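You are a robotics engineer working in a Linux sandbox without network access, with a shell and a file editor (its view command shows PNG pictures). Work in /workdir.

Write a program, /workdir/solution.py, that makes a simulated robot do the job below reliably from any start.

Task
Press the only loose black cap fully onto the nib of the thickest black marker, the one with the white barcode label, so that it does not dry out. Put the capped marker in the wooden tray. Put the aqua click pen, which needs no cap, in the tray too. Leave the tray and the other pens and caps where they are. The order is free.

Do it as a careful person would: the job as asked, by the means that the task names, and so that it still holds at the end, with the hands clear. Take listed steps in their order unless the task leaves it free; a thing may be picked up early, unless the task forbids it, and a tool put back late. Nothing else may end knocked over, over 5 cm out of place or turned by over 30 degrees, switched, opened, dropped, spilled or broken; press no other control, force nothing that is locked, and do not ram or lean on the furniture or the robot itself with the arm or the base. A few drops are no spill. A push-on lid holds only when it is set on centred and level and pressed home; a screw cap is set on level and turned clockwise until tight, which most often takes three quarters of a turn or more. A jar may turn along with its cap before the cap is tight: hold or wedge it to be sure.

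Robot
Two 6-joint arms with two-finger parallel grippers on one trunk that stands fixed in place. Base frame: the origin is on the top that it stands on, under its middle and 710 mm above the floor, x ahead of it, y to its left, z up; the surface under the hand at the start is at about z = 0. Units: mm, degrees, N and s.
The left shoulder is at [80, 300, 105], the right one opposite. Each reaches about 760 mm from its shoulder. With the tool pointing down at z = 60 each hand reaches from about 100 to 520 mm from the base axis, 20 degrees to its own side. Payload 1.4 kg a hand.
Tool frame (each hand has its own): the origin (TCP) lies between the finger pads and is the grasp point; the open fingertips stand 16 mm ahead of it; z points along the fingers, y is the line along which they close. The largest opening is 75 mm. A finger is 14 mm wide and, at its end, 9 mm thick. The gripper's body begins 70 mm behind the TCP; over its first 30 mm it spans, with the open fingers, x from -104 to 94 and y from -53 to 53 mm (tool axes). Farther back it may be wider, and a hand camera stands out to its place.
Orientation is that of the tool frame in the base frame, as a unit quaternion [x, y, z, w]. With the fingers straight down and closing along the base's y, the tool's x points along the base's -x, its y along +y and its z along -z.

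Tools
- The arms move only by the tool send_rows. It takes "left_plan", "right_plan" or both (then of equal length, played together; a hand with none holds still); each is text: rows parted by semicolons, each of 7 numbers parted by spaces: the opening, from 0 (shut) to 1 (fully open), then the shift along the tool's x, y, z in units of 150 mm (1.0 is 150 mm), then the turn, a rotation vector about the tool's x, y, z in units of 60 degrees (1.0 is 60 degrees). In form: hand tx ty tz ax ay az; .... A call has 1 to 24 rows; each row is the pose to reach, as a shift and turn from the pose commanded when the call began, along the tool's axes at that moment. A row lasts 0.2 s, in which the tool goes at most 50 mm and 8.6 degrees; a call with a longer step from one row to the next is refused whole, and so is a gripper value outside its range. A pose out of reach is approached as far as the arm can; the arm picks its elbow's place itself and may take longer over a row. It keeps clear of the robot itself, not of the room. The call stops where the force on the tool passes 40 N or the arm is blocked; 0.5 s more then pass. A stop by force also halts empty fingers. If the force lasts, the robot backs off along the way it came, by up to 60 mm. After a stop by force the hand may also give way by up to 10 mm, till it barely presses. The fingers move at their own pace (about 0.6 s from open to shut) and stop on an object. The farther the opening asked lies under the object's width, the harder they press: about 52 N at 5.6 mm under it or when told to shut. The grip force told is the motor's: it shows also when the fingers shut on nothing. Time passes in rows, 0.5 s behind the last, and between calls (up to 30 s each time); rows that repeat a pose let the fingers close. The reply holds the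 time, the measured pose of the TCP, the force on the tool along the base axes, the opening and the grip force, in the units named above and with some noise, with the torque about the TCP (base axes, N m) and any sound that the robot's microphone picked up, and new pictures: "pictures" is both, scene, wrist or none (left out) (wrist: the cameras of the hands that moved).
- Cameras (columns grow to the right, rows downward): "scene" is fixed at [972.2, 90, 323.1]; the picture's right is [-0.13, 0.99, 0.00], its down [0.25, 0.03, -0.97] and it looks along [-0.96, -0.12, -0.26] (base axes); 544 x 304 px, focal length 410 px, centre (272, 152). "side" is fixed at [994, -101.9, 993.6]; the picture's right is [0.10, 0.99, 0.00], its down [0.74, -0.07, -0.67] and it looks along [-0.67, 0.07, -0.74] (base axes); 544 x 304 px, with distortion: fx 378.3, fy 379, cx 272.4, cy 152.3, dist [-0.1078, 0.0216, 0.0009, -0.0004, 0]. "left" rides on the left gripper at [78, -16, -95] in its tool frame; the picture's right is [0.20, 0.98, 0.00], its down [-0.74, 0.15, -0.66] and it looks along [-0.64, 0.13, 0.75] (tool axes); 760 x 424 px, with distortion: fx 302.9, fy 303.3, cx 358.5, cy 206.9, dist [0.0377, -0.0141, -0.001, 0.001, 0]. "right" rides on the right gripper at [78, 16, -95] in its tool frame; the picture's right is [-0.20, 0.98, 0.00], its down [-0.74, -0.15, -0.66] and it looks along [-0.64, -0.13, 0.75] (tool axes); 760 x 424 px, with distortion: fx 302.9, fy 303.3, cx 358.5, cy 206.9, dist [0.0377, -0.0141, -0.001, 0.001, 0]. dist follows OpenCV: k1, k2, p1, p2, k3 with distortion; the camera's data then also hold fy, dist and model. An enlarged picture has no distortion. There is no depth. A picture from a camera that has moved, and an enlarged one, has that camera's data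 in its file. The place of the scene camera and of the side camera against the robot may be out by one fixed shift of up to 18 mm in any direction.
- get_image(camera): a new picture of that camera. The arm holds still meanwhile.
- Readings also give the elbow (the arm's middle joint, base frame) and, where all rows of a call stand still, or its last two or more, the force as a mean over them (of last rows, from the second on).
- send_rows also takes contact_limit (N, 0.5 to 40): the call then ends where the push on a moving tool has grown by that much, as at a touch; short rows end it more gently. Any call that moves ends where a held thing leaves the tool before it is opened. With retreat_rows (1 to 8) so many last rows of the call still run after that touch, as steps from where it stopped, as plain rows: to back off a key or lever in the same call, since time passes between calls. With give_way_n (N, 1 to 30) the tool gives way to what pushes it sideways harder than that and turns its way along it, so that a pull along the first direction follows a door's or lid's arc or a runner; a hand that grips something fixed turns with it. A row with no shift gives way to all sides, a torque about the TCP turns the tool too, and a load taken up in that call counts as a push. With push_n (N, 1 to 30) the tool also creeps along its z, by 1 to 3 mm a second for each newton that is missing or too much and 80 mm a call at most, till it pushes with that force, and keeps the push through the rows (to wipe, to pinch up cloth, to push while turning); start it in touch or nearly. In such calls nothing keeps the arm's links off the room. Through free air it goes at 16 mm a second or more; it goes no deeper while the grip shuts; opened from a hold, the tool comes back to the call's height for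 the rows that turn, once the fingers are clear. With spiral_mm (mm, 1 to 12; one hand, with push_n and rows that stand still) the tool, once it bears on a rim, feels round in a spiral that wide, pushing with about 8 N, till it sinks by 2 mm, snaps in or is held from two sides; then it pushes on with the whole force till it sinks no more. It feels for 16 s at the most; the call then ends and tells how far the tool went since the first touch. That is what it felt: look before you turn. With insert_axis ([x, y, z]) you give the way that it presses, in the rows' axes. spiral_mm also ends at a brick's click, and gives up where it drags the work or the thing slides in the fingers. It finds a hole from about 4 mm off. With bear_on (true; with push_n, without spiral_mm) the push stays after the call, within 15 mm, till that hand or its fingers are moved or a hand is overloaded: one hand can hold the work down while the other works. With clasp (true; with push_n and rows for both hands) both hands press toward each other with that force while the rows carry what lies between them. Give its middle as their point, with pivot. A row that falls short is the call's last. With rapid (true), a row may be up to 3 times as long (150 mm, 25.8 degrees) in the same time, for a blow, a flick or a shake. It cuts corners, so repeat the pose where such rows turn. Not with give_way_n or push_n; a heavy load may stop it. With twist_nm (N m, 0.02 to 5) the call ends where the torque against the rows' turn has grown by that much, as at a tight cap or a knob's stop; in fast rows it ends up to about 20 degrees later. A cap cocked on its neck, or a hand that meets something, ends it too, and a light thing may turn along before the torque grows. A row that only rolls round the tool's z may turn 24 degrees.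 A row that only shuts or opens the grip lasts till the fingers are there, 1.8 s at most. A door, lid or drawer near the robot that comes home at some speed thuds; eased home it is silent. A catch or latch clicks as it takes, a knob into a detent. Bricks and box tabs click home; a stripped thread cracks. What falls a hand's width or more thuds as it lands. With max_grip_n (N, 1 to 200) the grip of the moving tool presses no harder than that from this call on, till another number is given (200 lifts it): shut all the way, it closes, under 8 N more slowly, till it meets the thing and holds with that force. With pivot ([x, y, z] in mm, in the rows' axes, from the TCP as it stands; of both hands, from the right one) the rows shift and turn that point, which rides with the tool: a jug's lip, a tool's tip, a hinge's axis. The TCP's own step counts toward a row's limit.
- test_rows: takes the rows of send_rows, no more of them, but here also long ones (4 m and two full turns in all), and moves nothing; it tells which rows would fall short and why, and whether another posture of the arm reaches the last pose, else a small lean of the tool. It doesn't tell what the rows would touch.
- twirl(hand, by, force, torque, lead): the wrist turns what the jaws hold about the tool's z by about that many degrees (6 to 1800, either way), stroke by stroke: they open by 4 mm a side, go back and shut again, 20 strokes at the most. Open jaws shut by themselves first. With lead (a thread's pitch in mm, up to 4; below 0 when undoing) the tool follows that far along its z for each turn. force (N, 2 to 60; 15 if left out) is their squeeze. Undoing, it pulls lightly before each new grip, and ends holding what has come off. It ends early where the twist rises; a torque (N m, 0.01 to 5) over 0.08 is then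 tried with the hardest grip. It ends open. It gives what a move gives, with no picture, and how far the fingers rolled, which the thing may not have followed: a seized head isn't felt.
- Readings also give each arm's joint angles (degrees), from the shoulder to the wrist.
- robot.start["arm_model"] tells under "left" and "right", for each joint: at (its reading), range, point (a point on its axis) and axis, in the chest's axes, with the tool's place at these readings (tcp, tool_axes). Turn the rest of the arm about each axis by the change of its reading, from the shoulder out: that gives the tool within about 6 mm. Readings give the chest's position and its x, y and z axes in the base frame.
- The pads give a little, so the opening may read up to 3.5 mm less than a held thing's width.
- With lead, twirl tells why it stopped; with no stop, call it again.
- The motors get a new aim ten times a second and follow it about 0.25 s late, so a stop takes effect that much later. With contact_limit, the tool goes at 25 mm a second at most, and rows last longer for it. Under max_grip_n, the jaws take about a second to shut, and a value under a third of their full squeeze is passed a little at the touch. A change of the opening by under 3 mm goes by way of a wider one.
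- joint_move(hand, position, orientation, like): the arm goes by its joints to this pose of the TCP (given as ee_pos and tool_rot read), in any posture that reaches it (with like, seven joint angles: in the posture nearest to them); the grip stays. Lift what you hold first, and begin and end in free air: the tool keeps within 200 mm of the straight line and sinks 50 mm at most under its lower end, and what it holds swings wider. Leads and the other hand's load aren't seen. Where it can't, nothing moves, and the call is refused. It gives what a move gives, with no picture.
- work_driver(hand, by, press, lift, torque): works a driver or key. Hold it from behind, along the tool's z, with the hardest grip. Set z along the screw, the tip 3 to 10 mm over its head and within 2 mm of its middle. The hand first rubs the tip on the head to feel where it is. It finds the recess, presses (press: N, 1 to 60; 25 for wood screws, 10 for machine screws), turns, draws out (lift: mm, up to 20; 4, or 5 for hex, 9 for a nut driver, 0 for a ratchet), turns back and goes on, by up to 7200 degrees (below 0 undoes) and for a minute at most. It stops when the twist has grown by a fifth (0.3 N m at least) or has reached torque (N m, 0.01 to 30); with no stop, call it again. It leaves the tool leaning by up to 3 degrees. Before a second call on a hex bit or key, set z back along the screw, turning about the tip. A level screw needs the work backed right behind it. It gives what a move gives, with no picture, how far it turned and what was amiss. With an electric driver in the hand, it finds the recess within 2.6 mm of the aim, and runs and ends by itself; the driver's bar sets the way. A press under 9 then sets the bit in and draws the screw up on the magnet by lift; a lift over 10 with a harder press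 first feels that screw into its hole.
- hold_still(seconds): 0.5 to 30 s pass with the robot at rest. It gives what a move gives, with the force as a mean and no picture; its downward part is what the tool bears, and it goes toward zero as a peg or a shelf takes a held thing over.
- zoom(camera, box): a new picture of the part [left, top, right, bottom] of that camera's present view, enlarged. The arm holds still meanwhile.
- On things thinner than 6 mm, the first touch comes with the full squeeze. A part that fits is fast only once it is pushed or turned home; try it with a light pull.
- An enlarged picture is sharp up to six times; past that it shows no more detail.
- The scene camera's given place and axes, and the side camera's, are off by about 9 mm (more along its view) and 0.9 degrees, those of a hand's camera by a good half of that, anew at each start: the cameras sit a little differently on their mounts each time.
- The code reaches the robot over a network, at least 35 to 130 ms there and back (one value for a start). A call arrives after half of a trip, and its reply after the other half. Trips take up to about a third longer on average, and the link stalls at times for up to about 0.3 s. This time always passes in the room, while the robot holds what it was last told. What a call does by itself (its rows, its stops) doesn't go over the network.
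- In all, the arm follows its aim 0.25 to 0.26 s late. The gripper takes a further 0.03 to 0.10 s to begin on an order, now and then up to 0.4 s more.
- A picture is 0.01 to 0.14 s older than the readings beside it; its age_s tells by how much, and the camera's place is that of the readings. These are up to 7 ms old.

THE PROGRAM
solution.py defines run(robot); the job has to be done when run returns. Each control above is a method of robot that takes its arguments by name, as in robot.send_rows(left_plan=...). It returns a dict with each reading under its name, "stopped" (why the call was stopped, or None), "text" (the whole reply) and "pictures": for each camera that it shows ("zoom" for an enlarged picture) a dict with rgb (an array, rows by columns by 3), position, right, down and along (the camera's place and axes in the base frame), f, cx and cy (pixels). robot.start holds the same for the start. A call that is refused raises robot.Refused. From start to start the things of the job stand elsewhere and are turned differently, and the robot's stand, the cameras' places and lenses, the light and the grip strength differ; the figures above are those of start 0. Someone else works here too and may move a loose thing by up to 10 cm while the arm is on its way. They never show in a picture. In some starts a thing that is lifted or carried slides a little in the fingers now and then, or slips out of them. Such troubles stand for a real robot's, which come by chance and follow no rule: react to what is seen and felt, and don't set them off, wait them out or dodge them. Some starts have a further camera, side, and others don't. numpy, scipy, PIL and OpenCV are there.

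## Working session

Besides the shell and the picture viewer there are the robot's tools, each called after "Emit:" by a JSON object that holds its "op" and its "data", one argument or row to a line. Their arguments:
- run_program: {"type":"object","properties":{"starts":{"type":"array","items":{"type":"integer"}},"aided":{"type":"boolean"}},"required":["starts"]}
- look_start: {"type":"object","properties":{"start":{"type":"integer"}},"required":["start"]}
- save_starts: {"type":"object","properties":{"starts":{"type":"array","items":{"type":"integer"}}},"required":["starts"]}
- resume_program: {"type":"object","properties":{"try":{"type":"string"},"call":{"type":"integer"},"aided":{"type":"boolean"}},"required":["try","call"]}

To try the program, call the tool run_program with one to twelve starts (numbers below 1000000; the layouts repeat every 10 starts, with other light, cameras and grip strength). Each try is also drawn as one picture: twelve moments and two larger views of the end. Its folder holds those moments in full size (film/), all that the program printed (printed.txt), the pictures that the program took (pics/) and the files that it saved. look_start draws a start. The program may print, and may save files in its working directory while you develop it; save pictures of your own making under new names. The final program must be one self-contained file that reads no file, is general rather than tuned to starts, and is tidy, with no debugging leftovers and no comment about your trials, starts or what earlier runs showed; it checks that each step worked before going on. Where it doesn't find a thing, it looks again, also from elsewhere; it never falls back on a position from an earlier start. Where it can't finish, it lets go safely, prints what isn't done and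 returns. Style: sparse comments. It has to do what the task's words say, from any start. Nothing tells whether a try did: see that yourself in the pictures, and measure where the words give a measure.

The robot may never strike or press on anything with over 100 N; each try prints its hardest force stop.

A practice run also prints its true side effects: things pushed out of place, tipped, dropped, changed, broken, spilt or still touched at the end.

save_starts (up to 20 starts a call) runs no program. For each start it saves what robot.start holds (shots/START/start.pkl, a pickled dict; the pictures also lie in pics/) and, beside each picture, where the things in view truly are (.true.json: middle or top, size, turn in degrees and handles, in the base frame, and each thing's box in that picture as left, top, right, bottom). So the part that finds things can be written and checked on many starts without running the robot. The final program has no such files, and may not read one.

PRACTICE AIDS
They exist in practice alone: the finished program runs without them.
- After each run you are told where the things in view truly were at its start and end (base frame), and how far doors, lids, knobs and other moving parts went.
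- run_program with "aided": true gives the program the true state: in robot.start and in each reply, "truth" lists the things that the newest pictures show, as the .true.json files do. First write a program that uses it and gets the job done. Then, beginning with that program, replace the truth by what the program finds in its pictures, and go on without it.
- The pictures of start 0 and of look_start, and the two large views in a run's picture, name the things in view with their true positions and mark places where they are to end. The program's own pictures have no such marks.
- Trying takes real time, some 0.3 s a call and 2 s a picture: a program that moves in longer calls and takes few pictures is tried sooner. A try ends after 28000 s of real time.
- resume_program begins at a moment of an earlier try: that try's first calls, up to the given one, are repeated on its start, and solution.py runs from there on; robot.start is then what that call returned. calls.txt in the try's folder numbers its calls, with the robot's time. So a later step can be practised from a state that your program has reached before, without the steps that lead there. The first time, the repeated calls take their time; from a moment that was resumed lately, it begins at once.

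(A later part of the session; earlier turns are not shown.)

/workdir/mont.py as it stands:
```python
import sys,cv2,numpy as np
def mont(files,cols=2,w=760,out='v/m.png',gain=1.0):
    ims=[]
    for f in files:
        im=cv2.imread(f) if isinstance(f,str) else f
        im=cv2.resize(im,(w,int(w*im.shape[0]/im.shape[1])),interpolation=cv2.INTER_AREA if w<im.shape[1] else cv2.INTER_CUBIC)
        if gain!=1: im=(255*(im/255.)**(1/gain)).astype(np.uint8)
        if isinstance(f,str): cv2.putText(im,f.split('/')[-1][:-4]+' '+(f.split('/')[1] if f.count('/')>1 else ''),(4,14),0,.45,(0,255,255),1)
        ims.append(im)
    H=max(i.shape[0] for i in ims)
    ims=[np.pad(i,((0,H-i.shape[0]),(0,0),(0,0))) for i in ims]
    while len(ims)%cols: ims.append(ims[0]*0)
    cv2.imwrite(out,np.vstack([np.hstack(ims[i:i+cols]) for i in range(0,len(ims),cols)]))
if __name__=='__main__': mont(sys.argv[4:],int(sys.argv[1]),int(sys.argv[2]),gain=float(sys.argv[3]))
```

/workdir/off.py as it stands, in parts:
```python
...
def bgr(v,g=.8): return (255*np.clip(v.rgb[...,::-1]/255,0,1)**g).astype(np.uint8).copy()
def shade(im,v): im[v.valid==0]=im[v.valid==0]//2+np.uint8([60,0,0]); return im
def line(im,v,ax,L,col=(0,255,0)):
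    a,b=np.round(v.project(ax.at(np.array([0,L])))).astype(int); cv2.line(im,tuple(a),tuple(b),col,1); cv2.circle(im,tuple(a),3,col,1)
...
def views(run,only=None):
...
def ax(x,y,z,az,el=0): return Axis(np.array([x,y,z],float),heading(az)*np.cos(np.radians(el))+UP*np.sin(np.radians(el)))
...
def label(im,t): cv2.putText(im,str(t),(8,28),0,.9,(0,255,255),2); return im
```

Emit:
{"op": "run_program", "data": {
  "starts": [20,21,22,23,24,25,26,27,28,29]
}}

```text
start 20: the program ran to its end; ended at 312 s after 204 calls; force stops 0; side effects: none; picture: runs/015_start20/film.png
truly, at the start (base frame, mm): thick black marker middle [180.0, 169.0, 8.0], turned -180.0 degrees; wooden pen tray middle [220.0, -214.0, 12.0], turned 99.0 degrees; aqua click pen middle [460.0, 64.0, 5.0], turned -160.0 degrees; black brush pen middle [373.0, 284.0, 5.0], turned -98.0 degrees; black double marker middle [367.0, 272.0, 5.0], turned -99.0 degrees; pen holder middle [477.0, 376.0, 51.0], turned -83.0 degrees; peach gel pen middle [346.0, 265.0, 5.0], turned -99.0 degrees; black sign pen middle [357.0, 239.0, 5.0], turned -99.0 degrees; grey twin-tip pen middle [337.0, 256.0, 4.0], turned -100.0 degrees; olive gel pen middle [333.0, 329.0, 4.0], turned -94.0 degrees; long double marker cap middle [302.0, 283.0, 6.0], turned 81.0 degrees; grey rollerball pen middle [334.0, 365.0, 5.0], turned -92.0 degrees; phone stand middle [452.0, -423.0, 37.0], turned -114.0 degrees; frosted gel pen middle [300.0, 181.0, 4.0], turned -97.0 degrees; charcoal pencil guard middle [369.0, 143.0, 4.0], turned -88.0 degrees; long red twin marker cap middle [362.0, 134.0, 5.0], turned -88.0 degrees
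truly, at the end (base frame, mm): thick black marker middle [235.0, -209.0, 13.0], turned -170.0 degrees; wooden pen tray middle [220.0, -214.0, 12.0], turned 99.0 degrees; aqua click pen middle [199.0, -212.0, 10.0], turned 9.0 degrees; thick marker cap middle [244.0, -257.0, 14.0], turned 10.0 degrees; long double marker cap middle [302.0, 283.0, 6.0], turned 81.0 degrees; grey twin-tip pen middle [337.0, 256.0, 4.0], turned -100.0 degrees; peach gel pen middle [346.0, 265.0, 5.0], turned -99.0 degrees; black sign pen middle [357.0, 239.0, 5.0], turned -99.0 degrees; black double marker middle [367.0, 272.0, 5.0], turned -99.0 degrees; olive gel pen middle [333.0, 329.0, 4.0], turned -94.0 degrees; pen button middle [208.0, -267.0, 9.0], slid to -0.0 (shut 0.0, open 5.0); black brush pen middle [373.0, 284.0, 5.0], turned -98.0 degrees; frosted gel pen middle [300.0, 181.0, 4.0], turned -97.0 degrees; grey rollerball pen middle [334.0, 365.0, 5.0], turned -92.0 degrees; white gel pen middle [286.0, 156.0, 4.0], turned -90.0 degrees; black charcoal pencil middle [308.0, 141.0, 4.0], turned -88.0 degrees
truly, parts that move: broad pen nib turns from 0 (shut) to 2 (open) degrees: 0 at the start, 0 to 0 on the way, 0 at the end; pen tip slides from 0 (shut) to 4 (open) mm: 0 at the start, 0 to 0 on the way, 0 at the end; pen button slides from 0 (shut) to 5 (open) mm: -0 at the start, -0 to -0 on the way, -0 at the end
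Done: the capped marker and the aqua pen lie in the tray.

start 21: the program ran to its end; ended at 291 s after 201 calls; force stops 0; side effects: none; picture: runs/015_start21/film.png
truly, at the start (base frame, mm): thick black marker middle [180.0, 219.0, 8.0], turned -180.0 degrees; wooden pen tray middle [239.0, -195.0, 12.0], turned 136.0 degrees; aqua click pen middle [460.0, 114.0, 5.0], turned -160.0 degrees; black double marker middle [367.0, 322.0, 5.0], turned -99.0 degrees; black brush pen middle [373.0, 334.0, 5.0], turned -98.0 degrees; black sign pen middle [357.0, 289.0, 5.0], turned -99.0 degrees; peach gel pen middle [346.0, 315.0, 5.0], turned -99.0 degrees; phone stand middle [452.0, -373.0, 37.0], turned -114.0 degrees; grey twin-tip pen middle [337.0, 306.0, 4.0], turned -100.0 degrees; long double marker cap middle [302.0, 333.0, 6.0], turned 81.0 degrees; white gel pen cap middle [340.0, 206.0, 4.0], turned -90.0 degrees; charcoal pencil guard middle [369.0, 193.0, 4.0], turned -88.0 degrees; olive gel pen middle [333.0, 379.0, 4.0], turned -94.0 degrees; long grey twin marker cap middle [363.0, 177.0, 12.0], turned -88.0 degrees; long red twin marker cap middle [362.0, 184.0, 5.0], turned -88.0 degrees; pen holder middle [477.0, 426.0, 51.0], turned -83.0 degrees
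truly, at the end (base frame, mm): thick black marker middle [247.0, -178.0, 14.0], turned -134.0 degrees; wooden pen tray middle [243.0, -191.0, 12.0], turned 136.0 degrees; aqua click pen middle [229.0, -204.0, 9.0], turned -135.0 degrees; pen button middle [268.0, -244.0, 10.0], slid to -0.0 (shut 0.0, open 5.0); frosted gel pen middle [300.0, 231.0, 4.0], turned -97.0 degrees; thick marker cap middle [282.0, -213.0, 14.0], turned -134.0 degrees; grey twin-tip pen middle [337.0, 306.0, 4.0], turned -100.0 degrees; black sign pen middle [357.0, 289.0, 5.0], turned -99.0 degrees; white gel pen middle [286.0, 206.0, 4.0], turned -90.0 degrees; long double marker cap middle [302.0, 333.0, 6.0], turned 81.0 degrees; peach gel pen middle [346.0, 315.0, 5.0], turned -99.0 degrees; black charcoal pencil middle [308.0, 191.0, 4.0], turned -88.0 degrees; white gel pen cap middle [340.0, 206.0, 4.0], turned -90.0 degrees; grey twin marker middle [324.0, 176.0, 11.0], turned -88.0 degrees; black double marker middle [367.0, 322.0, 5.0], turned -99.0 degrees; red twin marker middle [323.0, 182.0, 5.0], turned -88.0 degrees
truly, parts that move: broad pen nib turns from 0 (shut) to 2 (open) degrees: 0 at the start, 0 to 0 on the way, 0 at the end; pen button slides from 0 (shut) to 5 (open) mm: -0 at the start, -0 to -0 on the way, -0 at the end; pen tip slides from 0 (shut) to 4 (open) mm: 0 at the start, 0 to 0 on the way, 0 at the end
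Done: the capped marker and the aqua pen lie in the tray.

start 22: the program ran to its end; ended at 330 s after 206 calls; force stops 0; side effects: none; picture: runs/015_start22/film.png
truly, at the start (base frame, mm): thick black marker middle [180.0, 169.0, 8.0], turned -180.0 degrees; wooden pen tray middle [260.0, -250.0, 12.0], turned -73.0 degrees; aqua click pen middle [460.0, 64.0, 5.0], turned -160.0 degrees; black brush pen middle [373.0, 284.0, 5.0], turned -98.0 degrees; black double marker middle [367.0, 272.0, 5.0], turned -99.0 degrees; pen holder middle [477.0, 376.0, 51.0], turned -83.0 degrees; peach gel pen middle [346.0, 265.0, 5.0], turned -99.0 degrees; black sign pen middle [357.0, 239.0, 5.0], turned -99.0 degrees; grey twin-tip pen middle [337.0, 256.0, 4.0], turned -100.0 degrees; olive gel pen middle [333.0, 329.0, 4.0], turned -94.0 degrees; long double marker cap middle [302.0, 283.0, 6.0], turned 81.0 degrees; grey rollerball pen middle [334.0, 365.0, 5.0], turned -92.0 degrees; phone stand middle [452.0, -423.0, 37.0], turned -114.0 degrees; white gel pen cap middle [340.0, 156.0, 4.0], turned -90.0 degrees; frosted gel pen middle [300.0, 181.0, 4.0], turned -97.0 degrees; charcoal pencil guard middle [369.0, 143.0, 4.0], turned -88.0 degrees
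truly, at the end (base frame, mm): thick black marker middle [268.0, -241.0, 13.0], turned -162.0 degrees; wooden pen tray middle [254.0, -252.0, 12.0], turned -73.0 degrees; aqua click pen middle [230.0, -251.0, 10.0], turned 17.0 degrees; thick marker cap middle [283.0, -288.0, 14.0], turned 18.0 degrees; long double marker cap middle [302.0, 283.0, 6.0], turned 81.0 degrees; grey twin-tip pen middle [337.0, 256.0, 4.0], turned -100.0 degrees; pen button middle [246.0, -304.0, 9.0], slid to -0.0 (shut 0.0, open 5.0); peach gel pen middle [346.0, 265.0, 5.0], turned -99.0 degrees; black sign pen middle [357.0, 239.0, 5.0], turned -99.0 degrees; black double marker middle [367.0, 272.0, 5.0], turned -99.0 degrees; olive gel pen middle [333.0, 329.0, 4.0], turned -94.0 degrees; black brush pen middle [373.0, 284.0, 5.0], turned -98.0 degrees; frosted gel pen middle [300.0, 181.0, 4.0], turned -97.0 degrees; grey rollerball pen middle [334.0, 365.0, 5.0], turned -92.0 degrees; white gel pen middle [286.0, 156.0, 4.0], turned -90.0 degrees; white gel pen cap middle [340.0, 156.0, 4.0], turned -90.0 degrees
truly, parts that move: broad pen nib turns from 0 (shut) to 2 (open) degrees: 0 at the start, 0 to 0 on the way, 0 at the end; pen tip slides from 0 (shut) to 4 (open) mm: 0 at the start, 0 to 0 on the way, 0 at the end; pen button slides from 0 (shut) to 5 (open) mm: -0 at the start, -0 to -0 on the way, -0 at the end
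Setback: cap and nib are not seen well
Done: the capped marker and the aqua pen lie in the tray.

start 23: the program crashed; ended at 1014 s after 561 calls; force stops 0; side effects: none; picture: runs/015_start23/film.png
truly, at the start (base frame, mm): thick black marker middle [130.0, 169.0, 8.0], turned -180.0 degrees; wooden pen tray middle [387.0, -165.0, 12.0], turned -32.0 degrees; aqua click pen middle [410.0, 64.0, 5.0], turned -160.0 degrees; pen holder middle [427.0, 376.0, 51.0], turned -83.0 degrees; black brush pen middle [323.0, 284.0, 5.0], turned -98.0 degrees; black double marker middle [317.0, 272.0, 5.0], turned -99.0 degrees; phone stand middle [402.0, -423.0, 37.0], turned -114.0 degrees; peach gel pen middle [296.0, 265.0, 5.0], turned -99.0 degrees; black sign pen middle [307.0, 239.0, 5.0], turned -99.0 degrees; grey twin-tip pen middle [287.0, 256.0, 4.0], turned -100.0 degrees; olive gel pen middle [283.0, 329.0, 4.0], turned -94.0 degrees; grey rollerball pen middle [284.0, 365.0, 5.0], turned -92.0 degrees; long double marker cap middle [252.0, 283.0, 6.0], turned 81.0 degrees; pen button middle [391.0, 117.0, 4.0], slid to -0.0 (shut 0.0, open 5.0); long grey twin marker cap middle [313.0, 127.0, 12.0], turned -88.0 degrees; frosted gel pen middle [250.0, 181.0, 4.0], turned -97.0 degrees
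truly, at the end (base frame, mm): thick black marker middle [126.0, 225.0, 9.0], turned 180.0 degrees; wooden pen tray middle [387.0, -165.0, 12.0], turned -32.0 degrees; aqua click pen middle [410.0, 64.0, 5.0], turned -160.0 degrees; frosted gel pen cap middle [319.0, -13.0, 4.0], turned -102.0 degrees; rollerball cap middle [254.0, 8.0, 5.0], turned 12.0 degrees; clipped twin-tip pen cap middle [263.0, 22.0, 5.0], turned -158.0 degrees; short grey twin marker cap middle [210.0, 124.0, 11.0], turned 92.0 degrees; white gel pen middle [236.0, 156.0, 4.0], turned -90.0 degrees; short red twin marker cap middle [208.0, 130.0, 4.0], turned 92.0 degrees; blue gel pen middle [240.0, 114.0, 9.0], turned -89.0 degrees; frosted gel pen middle [250.0, 181.0, 4.0], turned -97.0 degrees; peach gel pen cap middle [307.0, 44.0, 5.0], turned -170.0 degrees; red gel pen middle [243.0, 120.0, 4.0], turned -88.0 degrees; black charcoal pencil middle [258.0, 141.0, 4.0], turned -88.0 degrees; short fine liner cap middle [206.0, 101.0, 4.0], turned 90.0 degrees; grey twin marker middle [274.0, 126.0, 11.0], turned -88.0 degrees
truly, parts that move: pen button slides from 0 (shut) to 5 (open) mm: -0 at the start, -0 to -0 on the way, -0 at the end; broad pen nib turns from 0 (shut) to 2 (open) degrees: 0 at the start, 0 to 0 on the way, 0 at the end
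Setback: the marker is not found
Setback: the marker is not found
Setback: the marker is not found
Setback: the marker is not found
Setback: the marker is not found
Setback: the marker is not found
Setback: the marker is not found
Traceback (most recent call last):
  File "solution.py", line 1521, in run
    try: _run(robot)
         ~~~~^^^^^^^
  File "solution.py", line 1442, in run
    job.work(attempt)
    ~~~~~~~~^^^^^^^^^
  File "solution.py", line 1398, in work
    self.put_cap_on(attempt)
    ~~~~~~~~~~~~~~~^^^^^^^^^
  File "solution.py", line 1474, in g
    try: r=f(*a,**k)
           ~^^^^^^^^
  File "solution.py", line 1267, in put_cap_on
    self.fetch(thing, grasps)
    ~~~~~~~~~~^^^^^^^^^^^^^^^
  File "solution.py", line 1227, in fetch
    axis = self.find(thing, wanted)
  File "solution.py", line 1474, in g
    try: r=f(*a,**k)
           ~^^^^^^^^
  File "solution.py", line 1126, in find
    axis = self.examine(thing, lead, grasps)
  File "solution.py", line 1474, in g
    try: r=f(*a,**k)
           ~^^^^^^^^
  File "solution.py", line 1091, in examine
    hand = self.overlook(spot, 142 if thing is TRAY else 105, wish=wish, first_roll=-40 * doubts)
  File "solution.py", line 1057, in overlook
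    rig.travel(hand, p, R)
    ~~~~~~~~~~^^^^^^^^^^^^
  File "solution.py", line 259, in travel
    self.play({hand: path})
    ~~~~~~~~~^^^^^^^^^^^^^^
  File "solution.py", line 221, in play
    self.note(self.robot.send_rows(**plans, **options))
    ~~~~~~~~~^^^^^^^^^^^^^^^^^^^^^^^^^^^^^^^^^^^^^^^^^^
  File "solution.py", line 1494, in note
    if NCALL[0]>560: raise RuntimeError('call budget of the trial')
                     ^^^^^^^^^^^^^^^^^^^^^^^^^^^^^^^^^^^^^^^^^^^^^^
RuntimeError: call budget of the trial

start 24: the program crashed; ended at 972 s after 562 calls; force stops 0; side effects: pen tray was pushed out of place; picture: runs/015_start24/film.png
truly, at the start (base frame, mm): thick black marker middle [180.0, 119.0, 8.0], turned -180.0 degrees; wooden pen tray middle [256.0, -290.0, 12.0], turned 112.0 degrees; aqua click pen middle [460.0, 14.0, 5.0], turned -160.0 degrees; pen holder middle [477.0, 326.0, 51.0], turned -83.0 degrees; black brush pen middle [373.0, 234.0, 5.0], turned -98.0 degrees; grey rollerball pen middle [334.0, 315.0, 5.0], turned -92.0 degrees; olive gel pen middle [333.0, 279.0, 4.0], turned -94.0 degrees; black double marker middle [367.0, 222.0, 5.0], turned -99.0 degrees; peach gel pen middle [346.0, 215.0, 5.0], turned -99.0 degrees; grey twin-tip pen middle [337.0, 206.0, 4.0], turned -100.0 degrees; long double marker cap middle [302.0, 233.0, 6.0], turned 81.0 degrees; black sign pen middle [357.0, 189.0, 5.0], turned -99.0 degrees; phone stand middle [452.0, -473.0, 37.0], turned -114.0 degrees; frosted gel pen middle [300.0, 131.0, 4.0], turned -97.0 degrees; white gel pen cap middle [340.0, 106.0, 4.0], turned -90.0 degrees; long red twin marker cap middle [362.0, 84.0, 5.0], turned -88.0 degrees
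truly, at the end (base frame, mm): thick black marker middle [268.0, -140.0, 15.0], turned -109.0 degrees; wooden pen tray middle [274.0, -99.0, 18.0], turned -19.0 degrees; aqua click pen middle [259.0, -114.0, 14.0], turned -116.0 degrees; long double marker cap middle [302.0, 233.0, 6.0], turned 81.0 degrees; frosted gel pen middle [300.0, 131.0, 4.0], turned -97.0 degrees; grey twin-tip pen middle [337.0, 206.0, 4.0], turned -100.0 degrees; white gel pen middle [286.0, 106.0, 4.0], turned -90.0 degrees; peach gel pen middle [346.0, 215.0, 5.0], turned -99.0 degrees; black sign pen middle [357.0, 189.0, 5.0], turned -99.0 degrees; olive gel pen middle [333.0, 279.0, 4.0], turned -94.0 degrees; black charcoal pencil middle [308.0, 91.0, 4.0], turned -88.0 degrees; black double marker middle [367.0, 222.0, 5.0], turned -99.0 degrees; blue gel pen middle [290.0, 64.0, 9.0], turned -89.0 degrees; black brush pen middle [373.0, 234.0, 5.0], turned -98.0 degrees; grey twin marker middle [324.0, 76.0, 11.0], turned -88.0 degrees; red twin marker middle [323.0, 82.0, 5.0], turned -88.0 degrees
truly, parts that move: broad pen nib turns from 0 (shut) to 2 (open) degrees: 0 at the start, 0 to 0 on the way, 0 at the end; pen button slides from 0 (shut) to 5 (open) mm: -0 at the start, -0 to -0 on the way, -0 at the end; right table drawer slides from 0 (shut) to 280 (open) mm: 0 at the start, 0 to 0 on the way, 0 at the end; pen tip slides from 0 (shut) to 4 (open) mm: 0 at the start, 0 to 0 on the way, 0 at the end
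Setback: the tray is not where it was
Setback: the tray is not where it was
Setback: the tray is not where it was
Setback: the tray is not where it was
Setback: the tray is not where it was
Setback: the tray is not where it was
Setback: the aqua pen slipped from the right hand
Setback: the capped marker is not found
Setback: the marker is not found
Setback: a pose is out of reach
Setback: the tray is not found
Traceback (most recent call last):
  File "solution.py", line 1521, in run
    try: _run(robot)
         ~~~~^^^^^^^
  File "solution.py", line 1442, in run
    job.work(attempt)
    ~~~~~~~~^^^^^^^^^
  File "solution.py", line 1402, in work
    self.stow(thing)
    ~~~~~~~~~^^^^^^^
  File "solution.py", line 1474, in g
    try: r=f(*a,**k)
           ~^^^^^^^^
  File "solution.py", line 1336, in stow
    hand = hand or self.fetch(thing, grasps)
                   ~~~~~~~~~~^^^^^^^^^^^^^^^
  File "solution.py", line 1227, in fetch
    axis = self.find(thing, wanted)
  File "solution.py", line 1474, in g
    try: r=f(*a,**k)
           ~^^^^^^^^
  File "solution.py", line 1121, in find
    view = self.eyes.look(self.overlook(spot, 142))
                          ~~~~~~~~~~~~~^^^^^^^^^^^
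  File "solution.py", line 1057, in overlook
    rig.travel(hand, p, R)
    ~~~~~~~~~~^^^^^^^^^^^^
  File "solution.py", line 259, in travel
    self.play({hand: path})
    ~~~~~~~~~^^^^^^^^^^^^^^
  File "solution.py", line 221, in play
    self.note(self.robot.send_rows(**plans, **options))
    ~~~~~~~~~^^^^^^^^^^^^^^^^^^^^^^^^^^^^^^^^^^^^^^^^^^
  File "solution.py", line 1494, in note
    if NCALL[0]>560: raise RuntimeError('call budget of the trial')
                     ^^^^^^^^^^^^^^^^^^^^^^^^^^^^^^^^^^^^^^^^^^^^^^
RuntimeError: call budget of the trial

start 25: the program ran to its end; ended at 299 s after 200 calls; force stops 0; side effects: none; picture: runs/015_start25/film.png
truly, at the start (base frame, mm): thick black marker middle [180.0, 169.0, 8.0], turned -180.0 degrees; wooden pen tray middle [368.0, -218.0, 12.0], turned 110.0 degrees; aqua click pen middle [460.0, 64.0, 5.0], turned -160.0 degrees; black brush pen middle [373.0, 284.0, 5.0], turned -98.0 degrees; black double marker middle [367.0, 272.0, 5.0], turned -99.0 degrees; pen holder middle [477.0, 376.0, 51.0], turned -83.0 degrees; peach gel pen middle [346.0, 265.0, 5.0], turned -99.0 degrees; black sign pen middle [357.0, 239.0, 5.0], turned -99.0 degrees; grey twin-tip pen middle [337.0, 256.0, 4.0], turned -100.0 degrees; olive gel pen middle [333.0, 329.0, 4.0], turned -94.0 degrees; long double marker cap middle [302.0, 283.0, 6.0], turned 81.0 degrees; grey rollerball pen middle [334.0, 365.0, 5.0], turned -92.0 degrees; phone stand middle [452.0, -423.0, 37.0], turned -114.0 degrees; frosted gel pen middle [300.0, 181.0, 4.0], turned -97.0 degrees; charcoal pencil guard middle [369.0, 143.0, 4.0], turned -88.0 degrees; long red twin marker cap middle [362.0, 134.0, 5.0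], turned -88.0 degrees
truly, at the end (base frame, mm): thick black marker middle [356.0, -226.0, 13.0], turned -160.0 degrees; wooden pen tray middle [368.0, -218.0, 12.0], turned 110.0 degrees; aqua click pen middle [387.0, -213.0, 11.0], turned -160.0 degrees; long double marker cap middle [302.0, 283.0, 6.0], turned 81.0 degrees; grey twin-tip pen middle [337.0, 256.0, 4.0], turned -100.0 degrees; peach gel pen middle [346.0, 265.0, 5.0], turned -99.0 degrees; black sign pen middle [357.0, 239.0, 5.0], turned -99.0 degrees; thick marker cap middle [373.0, -271.0, 14.0], turned 20.0 degrees; black double marker middle [367.0, 272.0, 5.0], turned -99.0 degrees; olive gel pen middle [333.0, 329.0, 4.0], turned -94.0 degrees; black brush pen middle [373.0, 284.0, 5.0], turned -98.0 degrees; frosted gel pen middle [300.0, 181.0, 4.0], turned -97.0 degrees; grey rollerball pen middle [334.0, 365.0, 5.0], turned -92.0 degrees; white gel pen middle [286.0, 156.0, 4.0], turned -90.0 degrees; pen button middle [368.0, -160.0, 10.0], slid to -0.0 (shut 0.0, open 5.0); black charcoal pencil middle [308.0, 141.0, 4.0], turned -88.0 degrees
truly, parts that move: broad pen nib turns from 0 (shut) to 2 (open) degrees: 0 at the start, 0 to 0 on the way, 0 at the end; pen button slides from 0 (shut) to 5 (open) mm: -0 at the start, -0 to -0 on the way, -0 at the end; pen tip slides from 0 (shut) to 4 (open) mm: 0 at the start, 0 to 0 on the way, 0 at the end
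Done: the capped marker and the aqua pen lie in the tray.

start 26: the program ran to its end; ended at 348 s after 255 calls; force stops 0; side effects: none; picture: runs/015_start26/film.png
truly, at the start (base frame, mm): thick black marker middle [180.0, 169.0, 8.0], turned -180.0 degrees; wooden pen tray middle [391.0, -208.0, 12.0], turned 14.0 degrees; aqua click pen middle [460.0, 64.0, 5.0], turned -160.0 degrees; black brush pen middle [373.0, 284.0, 5.0], turned -98.0 degrees; black double marker middle [367.0, 272.0, 5.0], turned -99.0 degrees; pen holder middle [477.0, 376.0, 51.0], turned -83.0 degrees; peach gel pen middle [346.0, 265.0, 5.0], turned -99.0 degrees; black sign pen middle [357.0, 239.0, 5.0], turned -99.0 degrees; grey twin-tip pen middle [337.0, 256.0, 4.0], turned -100.0 degrees; olive gel pen middle [333.0, 329.0, 4.0], turned -94.0 degrees; long double marker cap middle [302.0, 283.0, 6.0], turned 81.0 degrees; grey rollerball pen middle [334.0, 365.0, 5.0], turned -92.0 degrees; phone stand middle [452.0, -423.0, 37.0], turned -114.0 degrees; frosted gel pen middle [300.0, 181.0, 4.0], turned -97.0 degrees; long grey twin marker cap middle [363.0, 127.0, 12.0], turned -88.0 degrees; blue gel pen cap middle [350.0, 116.0, 9.0], turned -89.0 degrees
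truly, at the end (base frame, mm): thick black marker middle [401.0, -192.0, 14.0], turned 103.0 degrees; wooden pen tray middle [392.0, -213.0, 12.0], turned 13.0 degrees; aqua click pen middle [392.0, -234.0, 10.0], turned 103.0 degrees; long double marker cap middle [302.0, 283.0, 6.0], turned 81.0 degrees; grey twin-tip pen middle [337.0, 256.0, 4.0], turned -100.0 degrees; peach gel pen middle [346.0, 265.0, 5.0], turned -99.0 degrees; black sign pen middle [357.0, 239.0, 5.0], turned -99.0 degrees; black double marker middle [367.0, 272.0, 5.0], turned -99.0 degrees; thick marker cap middle [353.0, -204.0, 14.0], turned -77.0 degrees; olive gel pen middle [333.0, 329.0, 4.0], turned -94.0 degrees; black brush pen middle [373.0, 284.0, 5.0], turned -98.0 degrees; frosted gel pen middle [300.0, 181.0, 4.0], turned -97.0 degrees; grey rollerball pen middle [334.0, 365.0, 5.0], turned -92.0 degrees; white gel pen middle [286.0, 156.0, 4.0], turned -90.0 degrees; black charcoal pencil middle [308.0, 141.0, 4.0], turned -88.0 degrees; grey twin marker middle [324.0, 126.0, 11.0], turned -88.0 degrees
truly, parts that move: broad pen nib turns from 0 (shut) to 2 (open) degrees: 0 at the start, 0 to 0 on the way, 0 at the end; pen button slides from 0 (shut) to 5 (open) mm: -0 at the start, -0 to -0 on the way, -0 at the end; pen tip slides from 0 (shut) to 4 (open) mm: 0 at the start, 0 to 0 on the way, 0 at the end
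Setback: the cap does not hold
Done: the capped marker and the aqua pen lie in the tray.

start 27: the program ran to its end; ended at 532 s after 348 calls; force stops 0; side effects: none; picture: runs/015_start27/film.png
truly, at the start (base frame, mm): thick black marker middle [180.0, 169.0, 8.0], turned -180.0 degrees; wooden pen tray middle [293.0, -252.0, 12.0], turned -123.0 degrees; aqua click pen middle [460.0, 64.0, 5.0], turned -160.0 degrees; black brush pen middle [373.0, 284.0, 5.0], turned -98.0 degrees; black double marker middle [367.0, 272.0, 5.0], turned -99.0 degrees; peach gel pen middle [346.0, 265.0, 5.0], turned -99.0 degrees; pen holder middle [477.0, 376.0, 51.0], turned -83.0 degrees; black sign pen middle [357.0, 239.0, 5.0], turned -99.0 degrees; grey twin-tip pen middle [337.0, 256.0, 4.0], turned -100.0 degrees; olive gel pen middle [333.0, 329.0, 4.0], turned -94.0 degrees; long double marker cap middle [302.0, 283.0, 6.0], turned 81.0 degrees; grey rollerball pen middle [334.0, 365.0, 5.0], turned -92.0 degrees; phone stand middle [452.0, -423.0, 37.0], turned -114.0 degrees; white gel pen cap middle [340.0, 156.0, 4.0], turned -90.0 degrees; frosted gel pen middle [300.0, 181.0, 4.0], turned -97.0 degrees; charcoal pencil guard middle [369.0, 143.0, 4.0], turned -88.0 degrees
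truly, at the end (base frame, mm): thick black marker middle [282.0, -239.0, 13.0], turned -32.0 degrees; wooden pen tray middle [291.0, -251.0, 12.0], turned -123.0 degrees; aqua click pen middle [308.0, -260.0, 9.0], turned -32.0 degrees; thick marker cap middle [257.0, -281.0, 14.0], turned -32.0 degrees; long double marker cap middle [302.0, 283.0, 6.0], turned 81.0 degrees; grey twin-tip pen middle [337.0, 256.0, 4.0], turned -100.0 degrees; peach gel pen middle [346.0, 265.0, 5.0], turned -99.0 degrees; black sign pen middle [357.0, 239.0, 5.0], turned -99.0 degrees; black double marker middle [367.0, 272.0, 5.0], turned -99.0 degrees; pen button middle [338.0, -213.0, 9.0], slid to -0.0 (shut 0.0, open 5.0); olive gel pen middle [333.0, 329.0, 4.0], turned -94.0 degrees; black brush pen middle [373.0, 284.0, 5.0], turned -98.0 degrees; frosted gel pen middle [300.0, 181.0, 4.0], turned -97.0 degrees; grey rollerball pen middle [334.0, 365.0, 5.0], turned -92.0 degrees; white gel pen middle [286.0, 156.0, 4.0], turned -90.0 degrees; white gel pen cap middle [340.0, 156.0, 4.0], turned -90.0 degrees
truly, parts that move: broad pen nib turns from 0 (shut) to 2 (open) degrees: 0 at the start, 0 to 0 on the way, 0 at the end; pen button slides from 0 (shut) to 5 (open) mm: -0 at the start, -0 to -0 on the way, -0 at the end; pen tip slides from 0 (shut) to 4 (open) mm: 0 at the start, 0 to 0 on the way, 0 at the end
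Setback: the marker could not be picked up
Done: the capped marker and the aqua pen lie in the tray.

start 28: the program crashed; ended at 892 s after 562 calls; force stops 0; side effects: none; picture: runs/015_start28/film.png
truly, at the start (base frame, mm): thick black marker middle [180.0, 169.0, 8.0], turned -180.0 degrees; wooden pen tray middle [425.0, -163.0, 12.0], turned -156.0 degrees; aqua click pen middle [460.0, 64.0, 5.0], turned -160.0 degrees; black brush pen middle [373.0, 284.0, 5.0], turned -98.0 degrees; black double marker middle [367.0, 272.0, 5.0], turned -99.0 degrees; peach gel pen middle [346.0, 265.0, 5.0], turned -99.0 degrees; pen holder middle [477.0, 376.0, 51.0], turned -83.0 degrees; black sign pen middle [357.0, 239.0, 5.0], turned -99.0 degrees; grey twin-tip pen middle [337.0, 256.0, 4.0], turned -100.0 degrees; olive gel pen middle [333.0, 329.0, 4.0], turned -94.0 degrees; grey rollerball pen middle [334.0, 365.0, 5.0], turned -92.0 degrees; phone stand middle [452.0, -423.0, 37.0], turned -114.0 degrees; charcoal pencil guard middle [369.0, 143.0, 4.0], turned -88.0 degrees; frosted gel pen middle [300.0, 181.0, 4.0], turned -97.0 degrees; long red twin marker cap middle [362.0, 134.0, 5.0], turned -88.0 degrees; long grey twin marker cap middle [363.0, 127.0, 12.0], turned -88.0 degrees
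truly, at the end (base frame, mm): thick black marker middle [408.0, -127.0, 13.0], turned 113.0 degrees; wooden pen tray middle [426.0, -165.0, 12.0], turned -157.0 degrees; aqua click pen middle [427.0, -177.0, 9.0], turned -68.0 degrees; short grey twin marker cap middle [260.0, 124.0, 11.0], turned 92.0 degrees; short fine liner cap middle [256.0, 101.0, 4.0], turned 90.0 degrees; blue gel pen middle [290.0, 114.0, 9.0], turned -89.0 degrees; short red twin marker cap middle [258.0, 130.0, 4.0], turned 92.0 degrees; short black twin marker cap middle [258.0, 82.0, 4.0], turned 90.0 degrees; red gel pen middle [293.0, 120.0, 4.0], turned -88.0 degrees; black gel pen middle [298.0, 92.0, 4.0], turned -90.0 degrees; white gel pen middle [286.0, 156.0, 4.0], turned -90.0 degrees; grey twin marker middle [324.0, 126.0, 11.0], turned -88.0 degrees; black charcoal pencil middle [308.0, 141.0, 4.0], turned -88.0 degrees; thick marker cap middle [363.0, -146.0, 14.0], turned 113.0 degrees; dark sketching pencil middle [319.0, 109.0, 4.0], turned -90.0 degrees; black fine liner middle [321.0, 101.0, 4.0], turned -90.0 degrees
truly, parts that move: broad pen nib turns from 0 (shut) to 2 (open) degrees: 0 at the start, 0 to 0 on the way, 0 at the end; pen button slides from 0 (shut) to 5 (open) mm: -0 at the start, -0 to -0 on the way, -0 at the end; pen tip slides from 0 (shut) to 4 (open) mm: 0 at the start, 0 to 0 on the way, 0 at the end
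Setback: the nib could not be lined up
Setback: the tray is not found
Setback: the tray is not found
Setback: the tray is not found
Traceback (most recent call last):
  File "solution.py", line 1521, in run
    try: _run(robot)
         ~~~~^^^^^^^
  File "solution.py", line 1442, in run
    job.work(attempt)
    ~~~~~~~~^^^^^^^^^
  File "solution.py", line 1402, in work
    self.stow(thing)
    ~~~~~~~~~^^^^^^^
  File "solution.py", line 1474, in g
    try: r=f(*a,**k)
           ~^^^^^^^^
  File "solution.py", line 1323, in stow
    tray = self.find(TRAY)
  File "solution.py", line 1474, in g
    try: r=f(*a,**k)
           ~^^^^^^^^
  File "solution.py", line 1126, in find
    axis = self.examine(thing, lead, grasps)
  File "solution.py", line 1474, in g
    try: r=f(*a,**k)
           ~^^^^^^^^
  File "solution.py", line 1091, in examine
    hand = self.overlook(spot, 142 if thing is TRAY else 105, wish=wish, first_roll=-40 * doubts)
  File "solution.py", line 1057, in overlook
    rig.travel(hand, p, R)
    ~~~~~~~~~~^^^^^^^^^^^^
  File "solution.py", line 259, in travel
    self.play({hand: path})
    ~~~~~~~~~^^^^^^^^^^^^^^
  File "solution.py", line 221, in play
    self.note(self.robot.send_rows(**plans, **options))
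    ~~~~~~~~~^^^^^^^^^^^^^^^^^^^^^^^^^^^^^^^^^^^^^^^^^^
  File "solution.py", line 1494, in note
    if NCALL[0]>560: raise RuntimeError('call budget of the trial')
                     ^^^^^^^^^^^^^^^^^^^^^^^^^^^^^^^^^^^^^^^^^^^^^^
RuntimeError: call budget of the trial

start 29: the program ran to its end; ended at 307 s after 215 calls; force stops 0; side effects: none; picture: runs/015_start29/film.png
truly, at the start (base frame, mm): thick black marker middle [180.0, 169.0, 8.0], turned -180.0 degrees; wooden pen tray middle [428.0, -146.0, 12.0], turned -10.0 degrees; aqua click pen middle [460.0, 64.0, 5.0], turned -160.0 degrees; black brush pen middle [373.0, 284.0, 5.0], turned -98.0 degrees; black double marker middle [367.0, 272.0, 5.0], turned -99.0 degrees; pen holder middle [477.0, 376.0, 51.0], turned -83.0 degrees; peach gel pen middle [346.0, 265.0, 5.0], turned -99.0 degrees; black sign pen middle [357.0, 239.0, 5.0], turned -99.0 degrees; grey twin-tip pen middle [337.0, 256.0, 4.0], turned -100.0 degrees; olive gel pen middle [333.0, 329.0, 4.0], turned -94.0 degrees; long double marker cap middle [302.0, 283.0, 6.0], turned 81.0 degrees; grey rollerball pen middle [334.0, 365.0, 5.0], turned -92.0 degrees; phone stand middle [452.0, -423.0, 37.0], turned -114.0 degrees; frosted gel pen middle [300.0, 181.0, 4.0], turned -97.0 degrees; charcoal pencil guard middle [369.0, 143.0, 4.0], turned -88.0 degrees; long red twin marker cap middle [362.0, 134.0, 5.0], turned -88.0 degrees
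truly, at the end (base frame, mm): thick black marker middle [436.0, -134.0, 14.0], turned 79.0 degrees; wooden pen tray middle [428.0, -146.0, 12.0], turned -10.0 degrees; aqua click pen middle [422.0, -166.0, 9.0], turned -101.0 degrees; long double marker cap middle [302.0, 283.0, 6.0], turned 81.0 degrees; grey twin-tip pen middle [337.0, 256.0, 4.0], turned -100.0 degrees; peach gel pen middle [346.0, 265.0, 5.0], turned -99.0 degrees; black sign pen middle [357.0, 239.0, 5.0], turned -99.0 degrees; black double marker middle [367.0, 272.0, 5.0], turned -99.0 degrees; olive gel pen middle [333.0, 329.0, 4.0], turned -94.0 degrees; black brush pen middle [373.0, 284.0, 5.0], turned -98.0 degrees; frosted gel pen middle [300.0, 181.0, 4.0], turned -97.0 degrees; grey rollerball pen middle [334.0, 365.0, 5.0], turned -92.0 degrees; white gel pen middle [286.0, 156.0, 4.0], turned -90.0 degrees; black charcoal pencil middle [308.0, 141.0, 4.0], turned -88.0 degrees; grey twin marker middle [324.0, 126.0, 11.0], turned -88.0 degrees; red twin marker middle [323.0, 132.0, 5.0], turned -88.0 degrees
truly, parts that move: broad pen nib turns from 0 (shut) to 2 (open) degrees: 0 at the start, 0 to 0 on the way, 0 at the end; pen button slides from 0 (shut) to 5 (open) mm: -0 at the start, -0 to -0 on the way, -0 at the end; pen tip slides from 0 (shut) to 4 (open) mm: 0 at the start, 0 to 0 on the way, 0 at the end
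Done: the capped marker and the aqua pen lie in the tray.
```

```bash
cd /workdir; grep -v -E ' glide ' runs/015_start23/trace.txt | cut -c1-130 | sed -n 1,90p
```

```text
    0 c0   p0   > survey 
    8 c7   p1    sightings cap [[0.52 Ax([352 263   7] az155 el0)]]
    8 c7   p1    sightings marker [[0.37922546 Ax([283 121   8] az65 el0)]]
    8 c7   p1    sightings aqua pen [[1 Ax([396 105   5] az-69 el0)]]
    8 c7   p1    sightings tray [[1.00 Ax([ 480 -246    7] az147 el1)]]
   15 c9   p2    sightings cap [[0.78 Ax([292 348   6] az165 el-10)]]
   15 c9   p2    sightings marker [[0.3706293 Ax([181 131   8] az0 el0)]]
   22 c12  p3    sightings cap [[0.96 Ax([166 -72  12] az-175 el-5)]]
   22 c12  p3    sightings marker [[0.44 Ax([263  11   8] az130 el0)]]
   30 c15  p4    sightings marker [[0.43267635 Ax([350 258   8] az120 el0)]]
   36 c20  p5    sightings marker [[0.28 Ax([212 108   8] az-5 el0)]]
   41 c23  p6    sightings marker [[0.28 Ax([ 379 -215    8] az145 el0)]]
   44 c25  p7    sightings marker [[0.59 Ax([357 116   4] az-139 el4)]]
   51 c28  p7   > put_cap_on 0
   51 c28  p7    > find marker [[left [ 1.   0.  -0.2]] [left [ 0.9  0.  -0.4]] [left [ 1.  0. -0.]]]
   54 c31  p8      sightings marker [[0.56 Ax([328 107  28] az179 el-3)]]
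   58 c33  p9      sightings marker [[0.33 Ax([249 256   8] az-95 el0)]]
   58 c33  p9     examine marker None
   64 c36  p10    sightings marker [[0.35049504 Ax([322 246   8] az-110 el0)]]
   68 c39  p11    sightings marker [[0.31821224 Ax([ 277 -171    8] az55 el0)]]
   72 c41  p12    sightings marker [[0.42512986 Ax([344 256   8] az120 el0)]]
   76 c43  p13    sightings marker [[0.23 Ax([328 250   8] az-90 el0)]]
   80 c46  p14    sightings marker [[0.43 Ax([236 103   8] az145 el0)]]
   84 c48  p15    sightings marker [[0.25730073 Ax([349 105   8] az-180 el0)]]
   88 c50  p16    sightings marker [[0.40 Ax([222  67   8] az155 el0)]]
   96 c54  p17    sightings marker [[0.67 Ax([117 130  21] az86 el-1)]]
  101 c57  p18     sightings marker [[0.42 Ax([109 222   8] az-65 el0)]]
  101 c58  p19     match [0.26 Ax([109 232  13] az-66 el-2)]
  101 c58  p19    examine marker None
  107 c62  p20    sightings marker [[0.52 Ax([158 -47   8] az150 el0)]]
  111 c65  p21     sightings marker [[0.36 Ax([161 -44   8] az175 el0)]]
  111 c65  p21    examine marker None
  118 c69  p22     sightings marker [[0.34 Ax([326  80   8] az-145 el0)]]
  118 c69  p22    examine marker None
  123 c72  p23    sightings marker [[0.426764 Ax([232 286   8] az-5 el0)]]
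  128 c75  p24    sightings marker [[0.27440757 Ax([345 259   8] az110 el0)]]
  131 c78  p25    sightings marker [[0.31 Ax([ 282 -151    8] az45 el0)]]
  134 c80  p26    sightings marker [[0.255526 Ax([ 522 -165    8] az-130 el0)]]
  143 c84  p27    sightings marker [[0.56 Ax([245 323  -2] az-16 el1)]]
  152 c88  p28     sightings marker [[0.43129635 Ax([346 260   8] az115 el0)]]
  152 c89  p29     match [0.21 Ax([348 259  -5] az113 el3)]
  152 c89  p29    examine marker None
  163 c94  p30    sightings marker [[0.4098156 Ax([324 -69   8] az-115 el0)]]
  167 c97  p31    sightings marker []
  170 c100 p32    sightings marker []
  177 c103 p33    sightings marker []
  177 c103 p33  !! Setback: the marker is not found
  177 c103 p33  > recover the marker is not found
  177 c103 p33  > put_cap_on 1
  177 c103 p33   > find marker [[left [ 1.   0.  -0.2]] [left [ 0.9  0.  -0.4]] [left [ 1.  0. -0.]]]
  184 c106 p34     sightings marker [[0.56 Ax([332 112  23] az-178 el0)]]
  187 c108 p35     sightings marker [[0.39 Ax([250 256   8] az-95 el0)]]
  187 c108 p35    examine marker None
  193 c111 p36    sightings marker [[0.3589567 Ax([321 244   8] az-90 el0)]]
  196 c113 p37    sightings marker [[0.30837014 Ax([ 277 -170    8] az55 el0)]]
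  200 c116 p38    sightings marker [[0.4388064 Ax([346 256   8] az120 el0)]]
  205 c119 p39    sightings marker [[0.2288903 Ax([328 250   8] az-90 el0)]]
  212 c122 p40    sightings marker [[0.34 Ax([207 123   8] az-50 el0)]]
  216 c125 p41    sightings marker [[0.26226828 Ax([349 107   8] az-180 el0)]]
  220 c128 p42    sightings marker [[0.3198899 Ax([253 118   8] az60 el0)]]
  229 c132 p43    sightings marker [[0.40 Ax([304 167   8] az-175 el0)]]
  234 c136 p44    sightings marker [[0.53 Ax([281  36   8] az130 el0)]]
  239 c139 p45     sightings marker [[0.47 Ax([269   7   8] az130 el0)]]
  239 c140 p46     match [0.38 Ax([270   7  14] az131 el3)]
  246 c143 p47     sightings marker [[0.34 Ax([268  13   8] az130 el0)]]
  246 c143 p47    examine marker None
  252 c147 p48     sightings marker [[0.37 Ax([161 -44   8] az175 el0)]]
  252 c147 p48    examine marker None
  257 c150 p49    sightings marker [[0.40 Ax([229 286   8] az-5 el0)]]
  262 c153 p50    sightings marker [[0.2610302 Ax([343 259   8] az110 el0)]]
  267 c157 p51    sightings marker [[0.35 Ax([ 281 -151    8] az45 el0)]]
  270 c159 p52    sightings marker [[0.31 Ax([ 523 -167    8] az-135 el0)]]
  279 c163 p53    sightings marker [[0.55 Ax([379 263 -15] az157 el-6)]]
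  289 c167 p54     sightings marker [[0.60 Ax([380 218 -16] az170 el-1)]]
  292 c169 p55     sightings marker [[0.47 Ax([359 227   8] az170 el0)]]
  292 c170 p56     match [0.42 Ax([372 229  -4] az171 el2)]
  296 c172 p57     sightings marker [[0.3694715 Ax([273 120   8] az95 el0)]]
  296 c172 p57    examine marker None
  305 c177 p58    sightings marker [[0.41015738 Ax([323 -69   8] az-115 el0)]]
  309 c180 p59    sightings marker [[0.32 Ax([ 291 -163    8] az45 el0)]]
  312 c182 p60    sightings marker []
  319 c186 p61    sightings marker []
  319 c186 p61  !! Setback: the marker is not found
  319 c186 p61  > recover the marker is not found
  319 c186 p61  > put_cap_on 2
  319 c186 p61   > find marker [[left [ 1.   0.  -0.2]] [left [ 0.9  0.  -0.4]] [left [ 1.  0. -0.]]]
  325 c189 p62     sightings marker [[0.60 Ax([328 107  29] az179 el-3)]]
  329 c191 p63     sightings marker [[0.37 Ax([323 237   8] az-95 el0)]]
  329 c191 p63    examine marker None
  334 c194 p64    sightings marker [[0.35285673 Ax([321 244   8] az-90 el0)]]
```

```bash
cd /workdir && cat > t11.py <<'EOF'
from off import *
ks=[2,3,14,16,17,18]
V=views('015_start23',only=ks)
ims=[]
for k in ks:
    v=V[k-1]; im=shade(bgr(v),v); line(im,v,ax(126,164,8,90),122); line(im,v,ax(130,108,8,90),122,(0,0,255)); ims.append(label(im,'%d %s'%(k,v.hand)))
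mont(ims,2,700)
EOF
python t11.py
```

```text
(no output)
```

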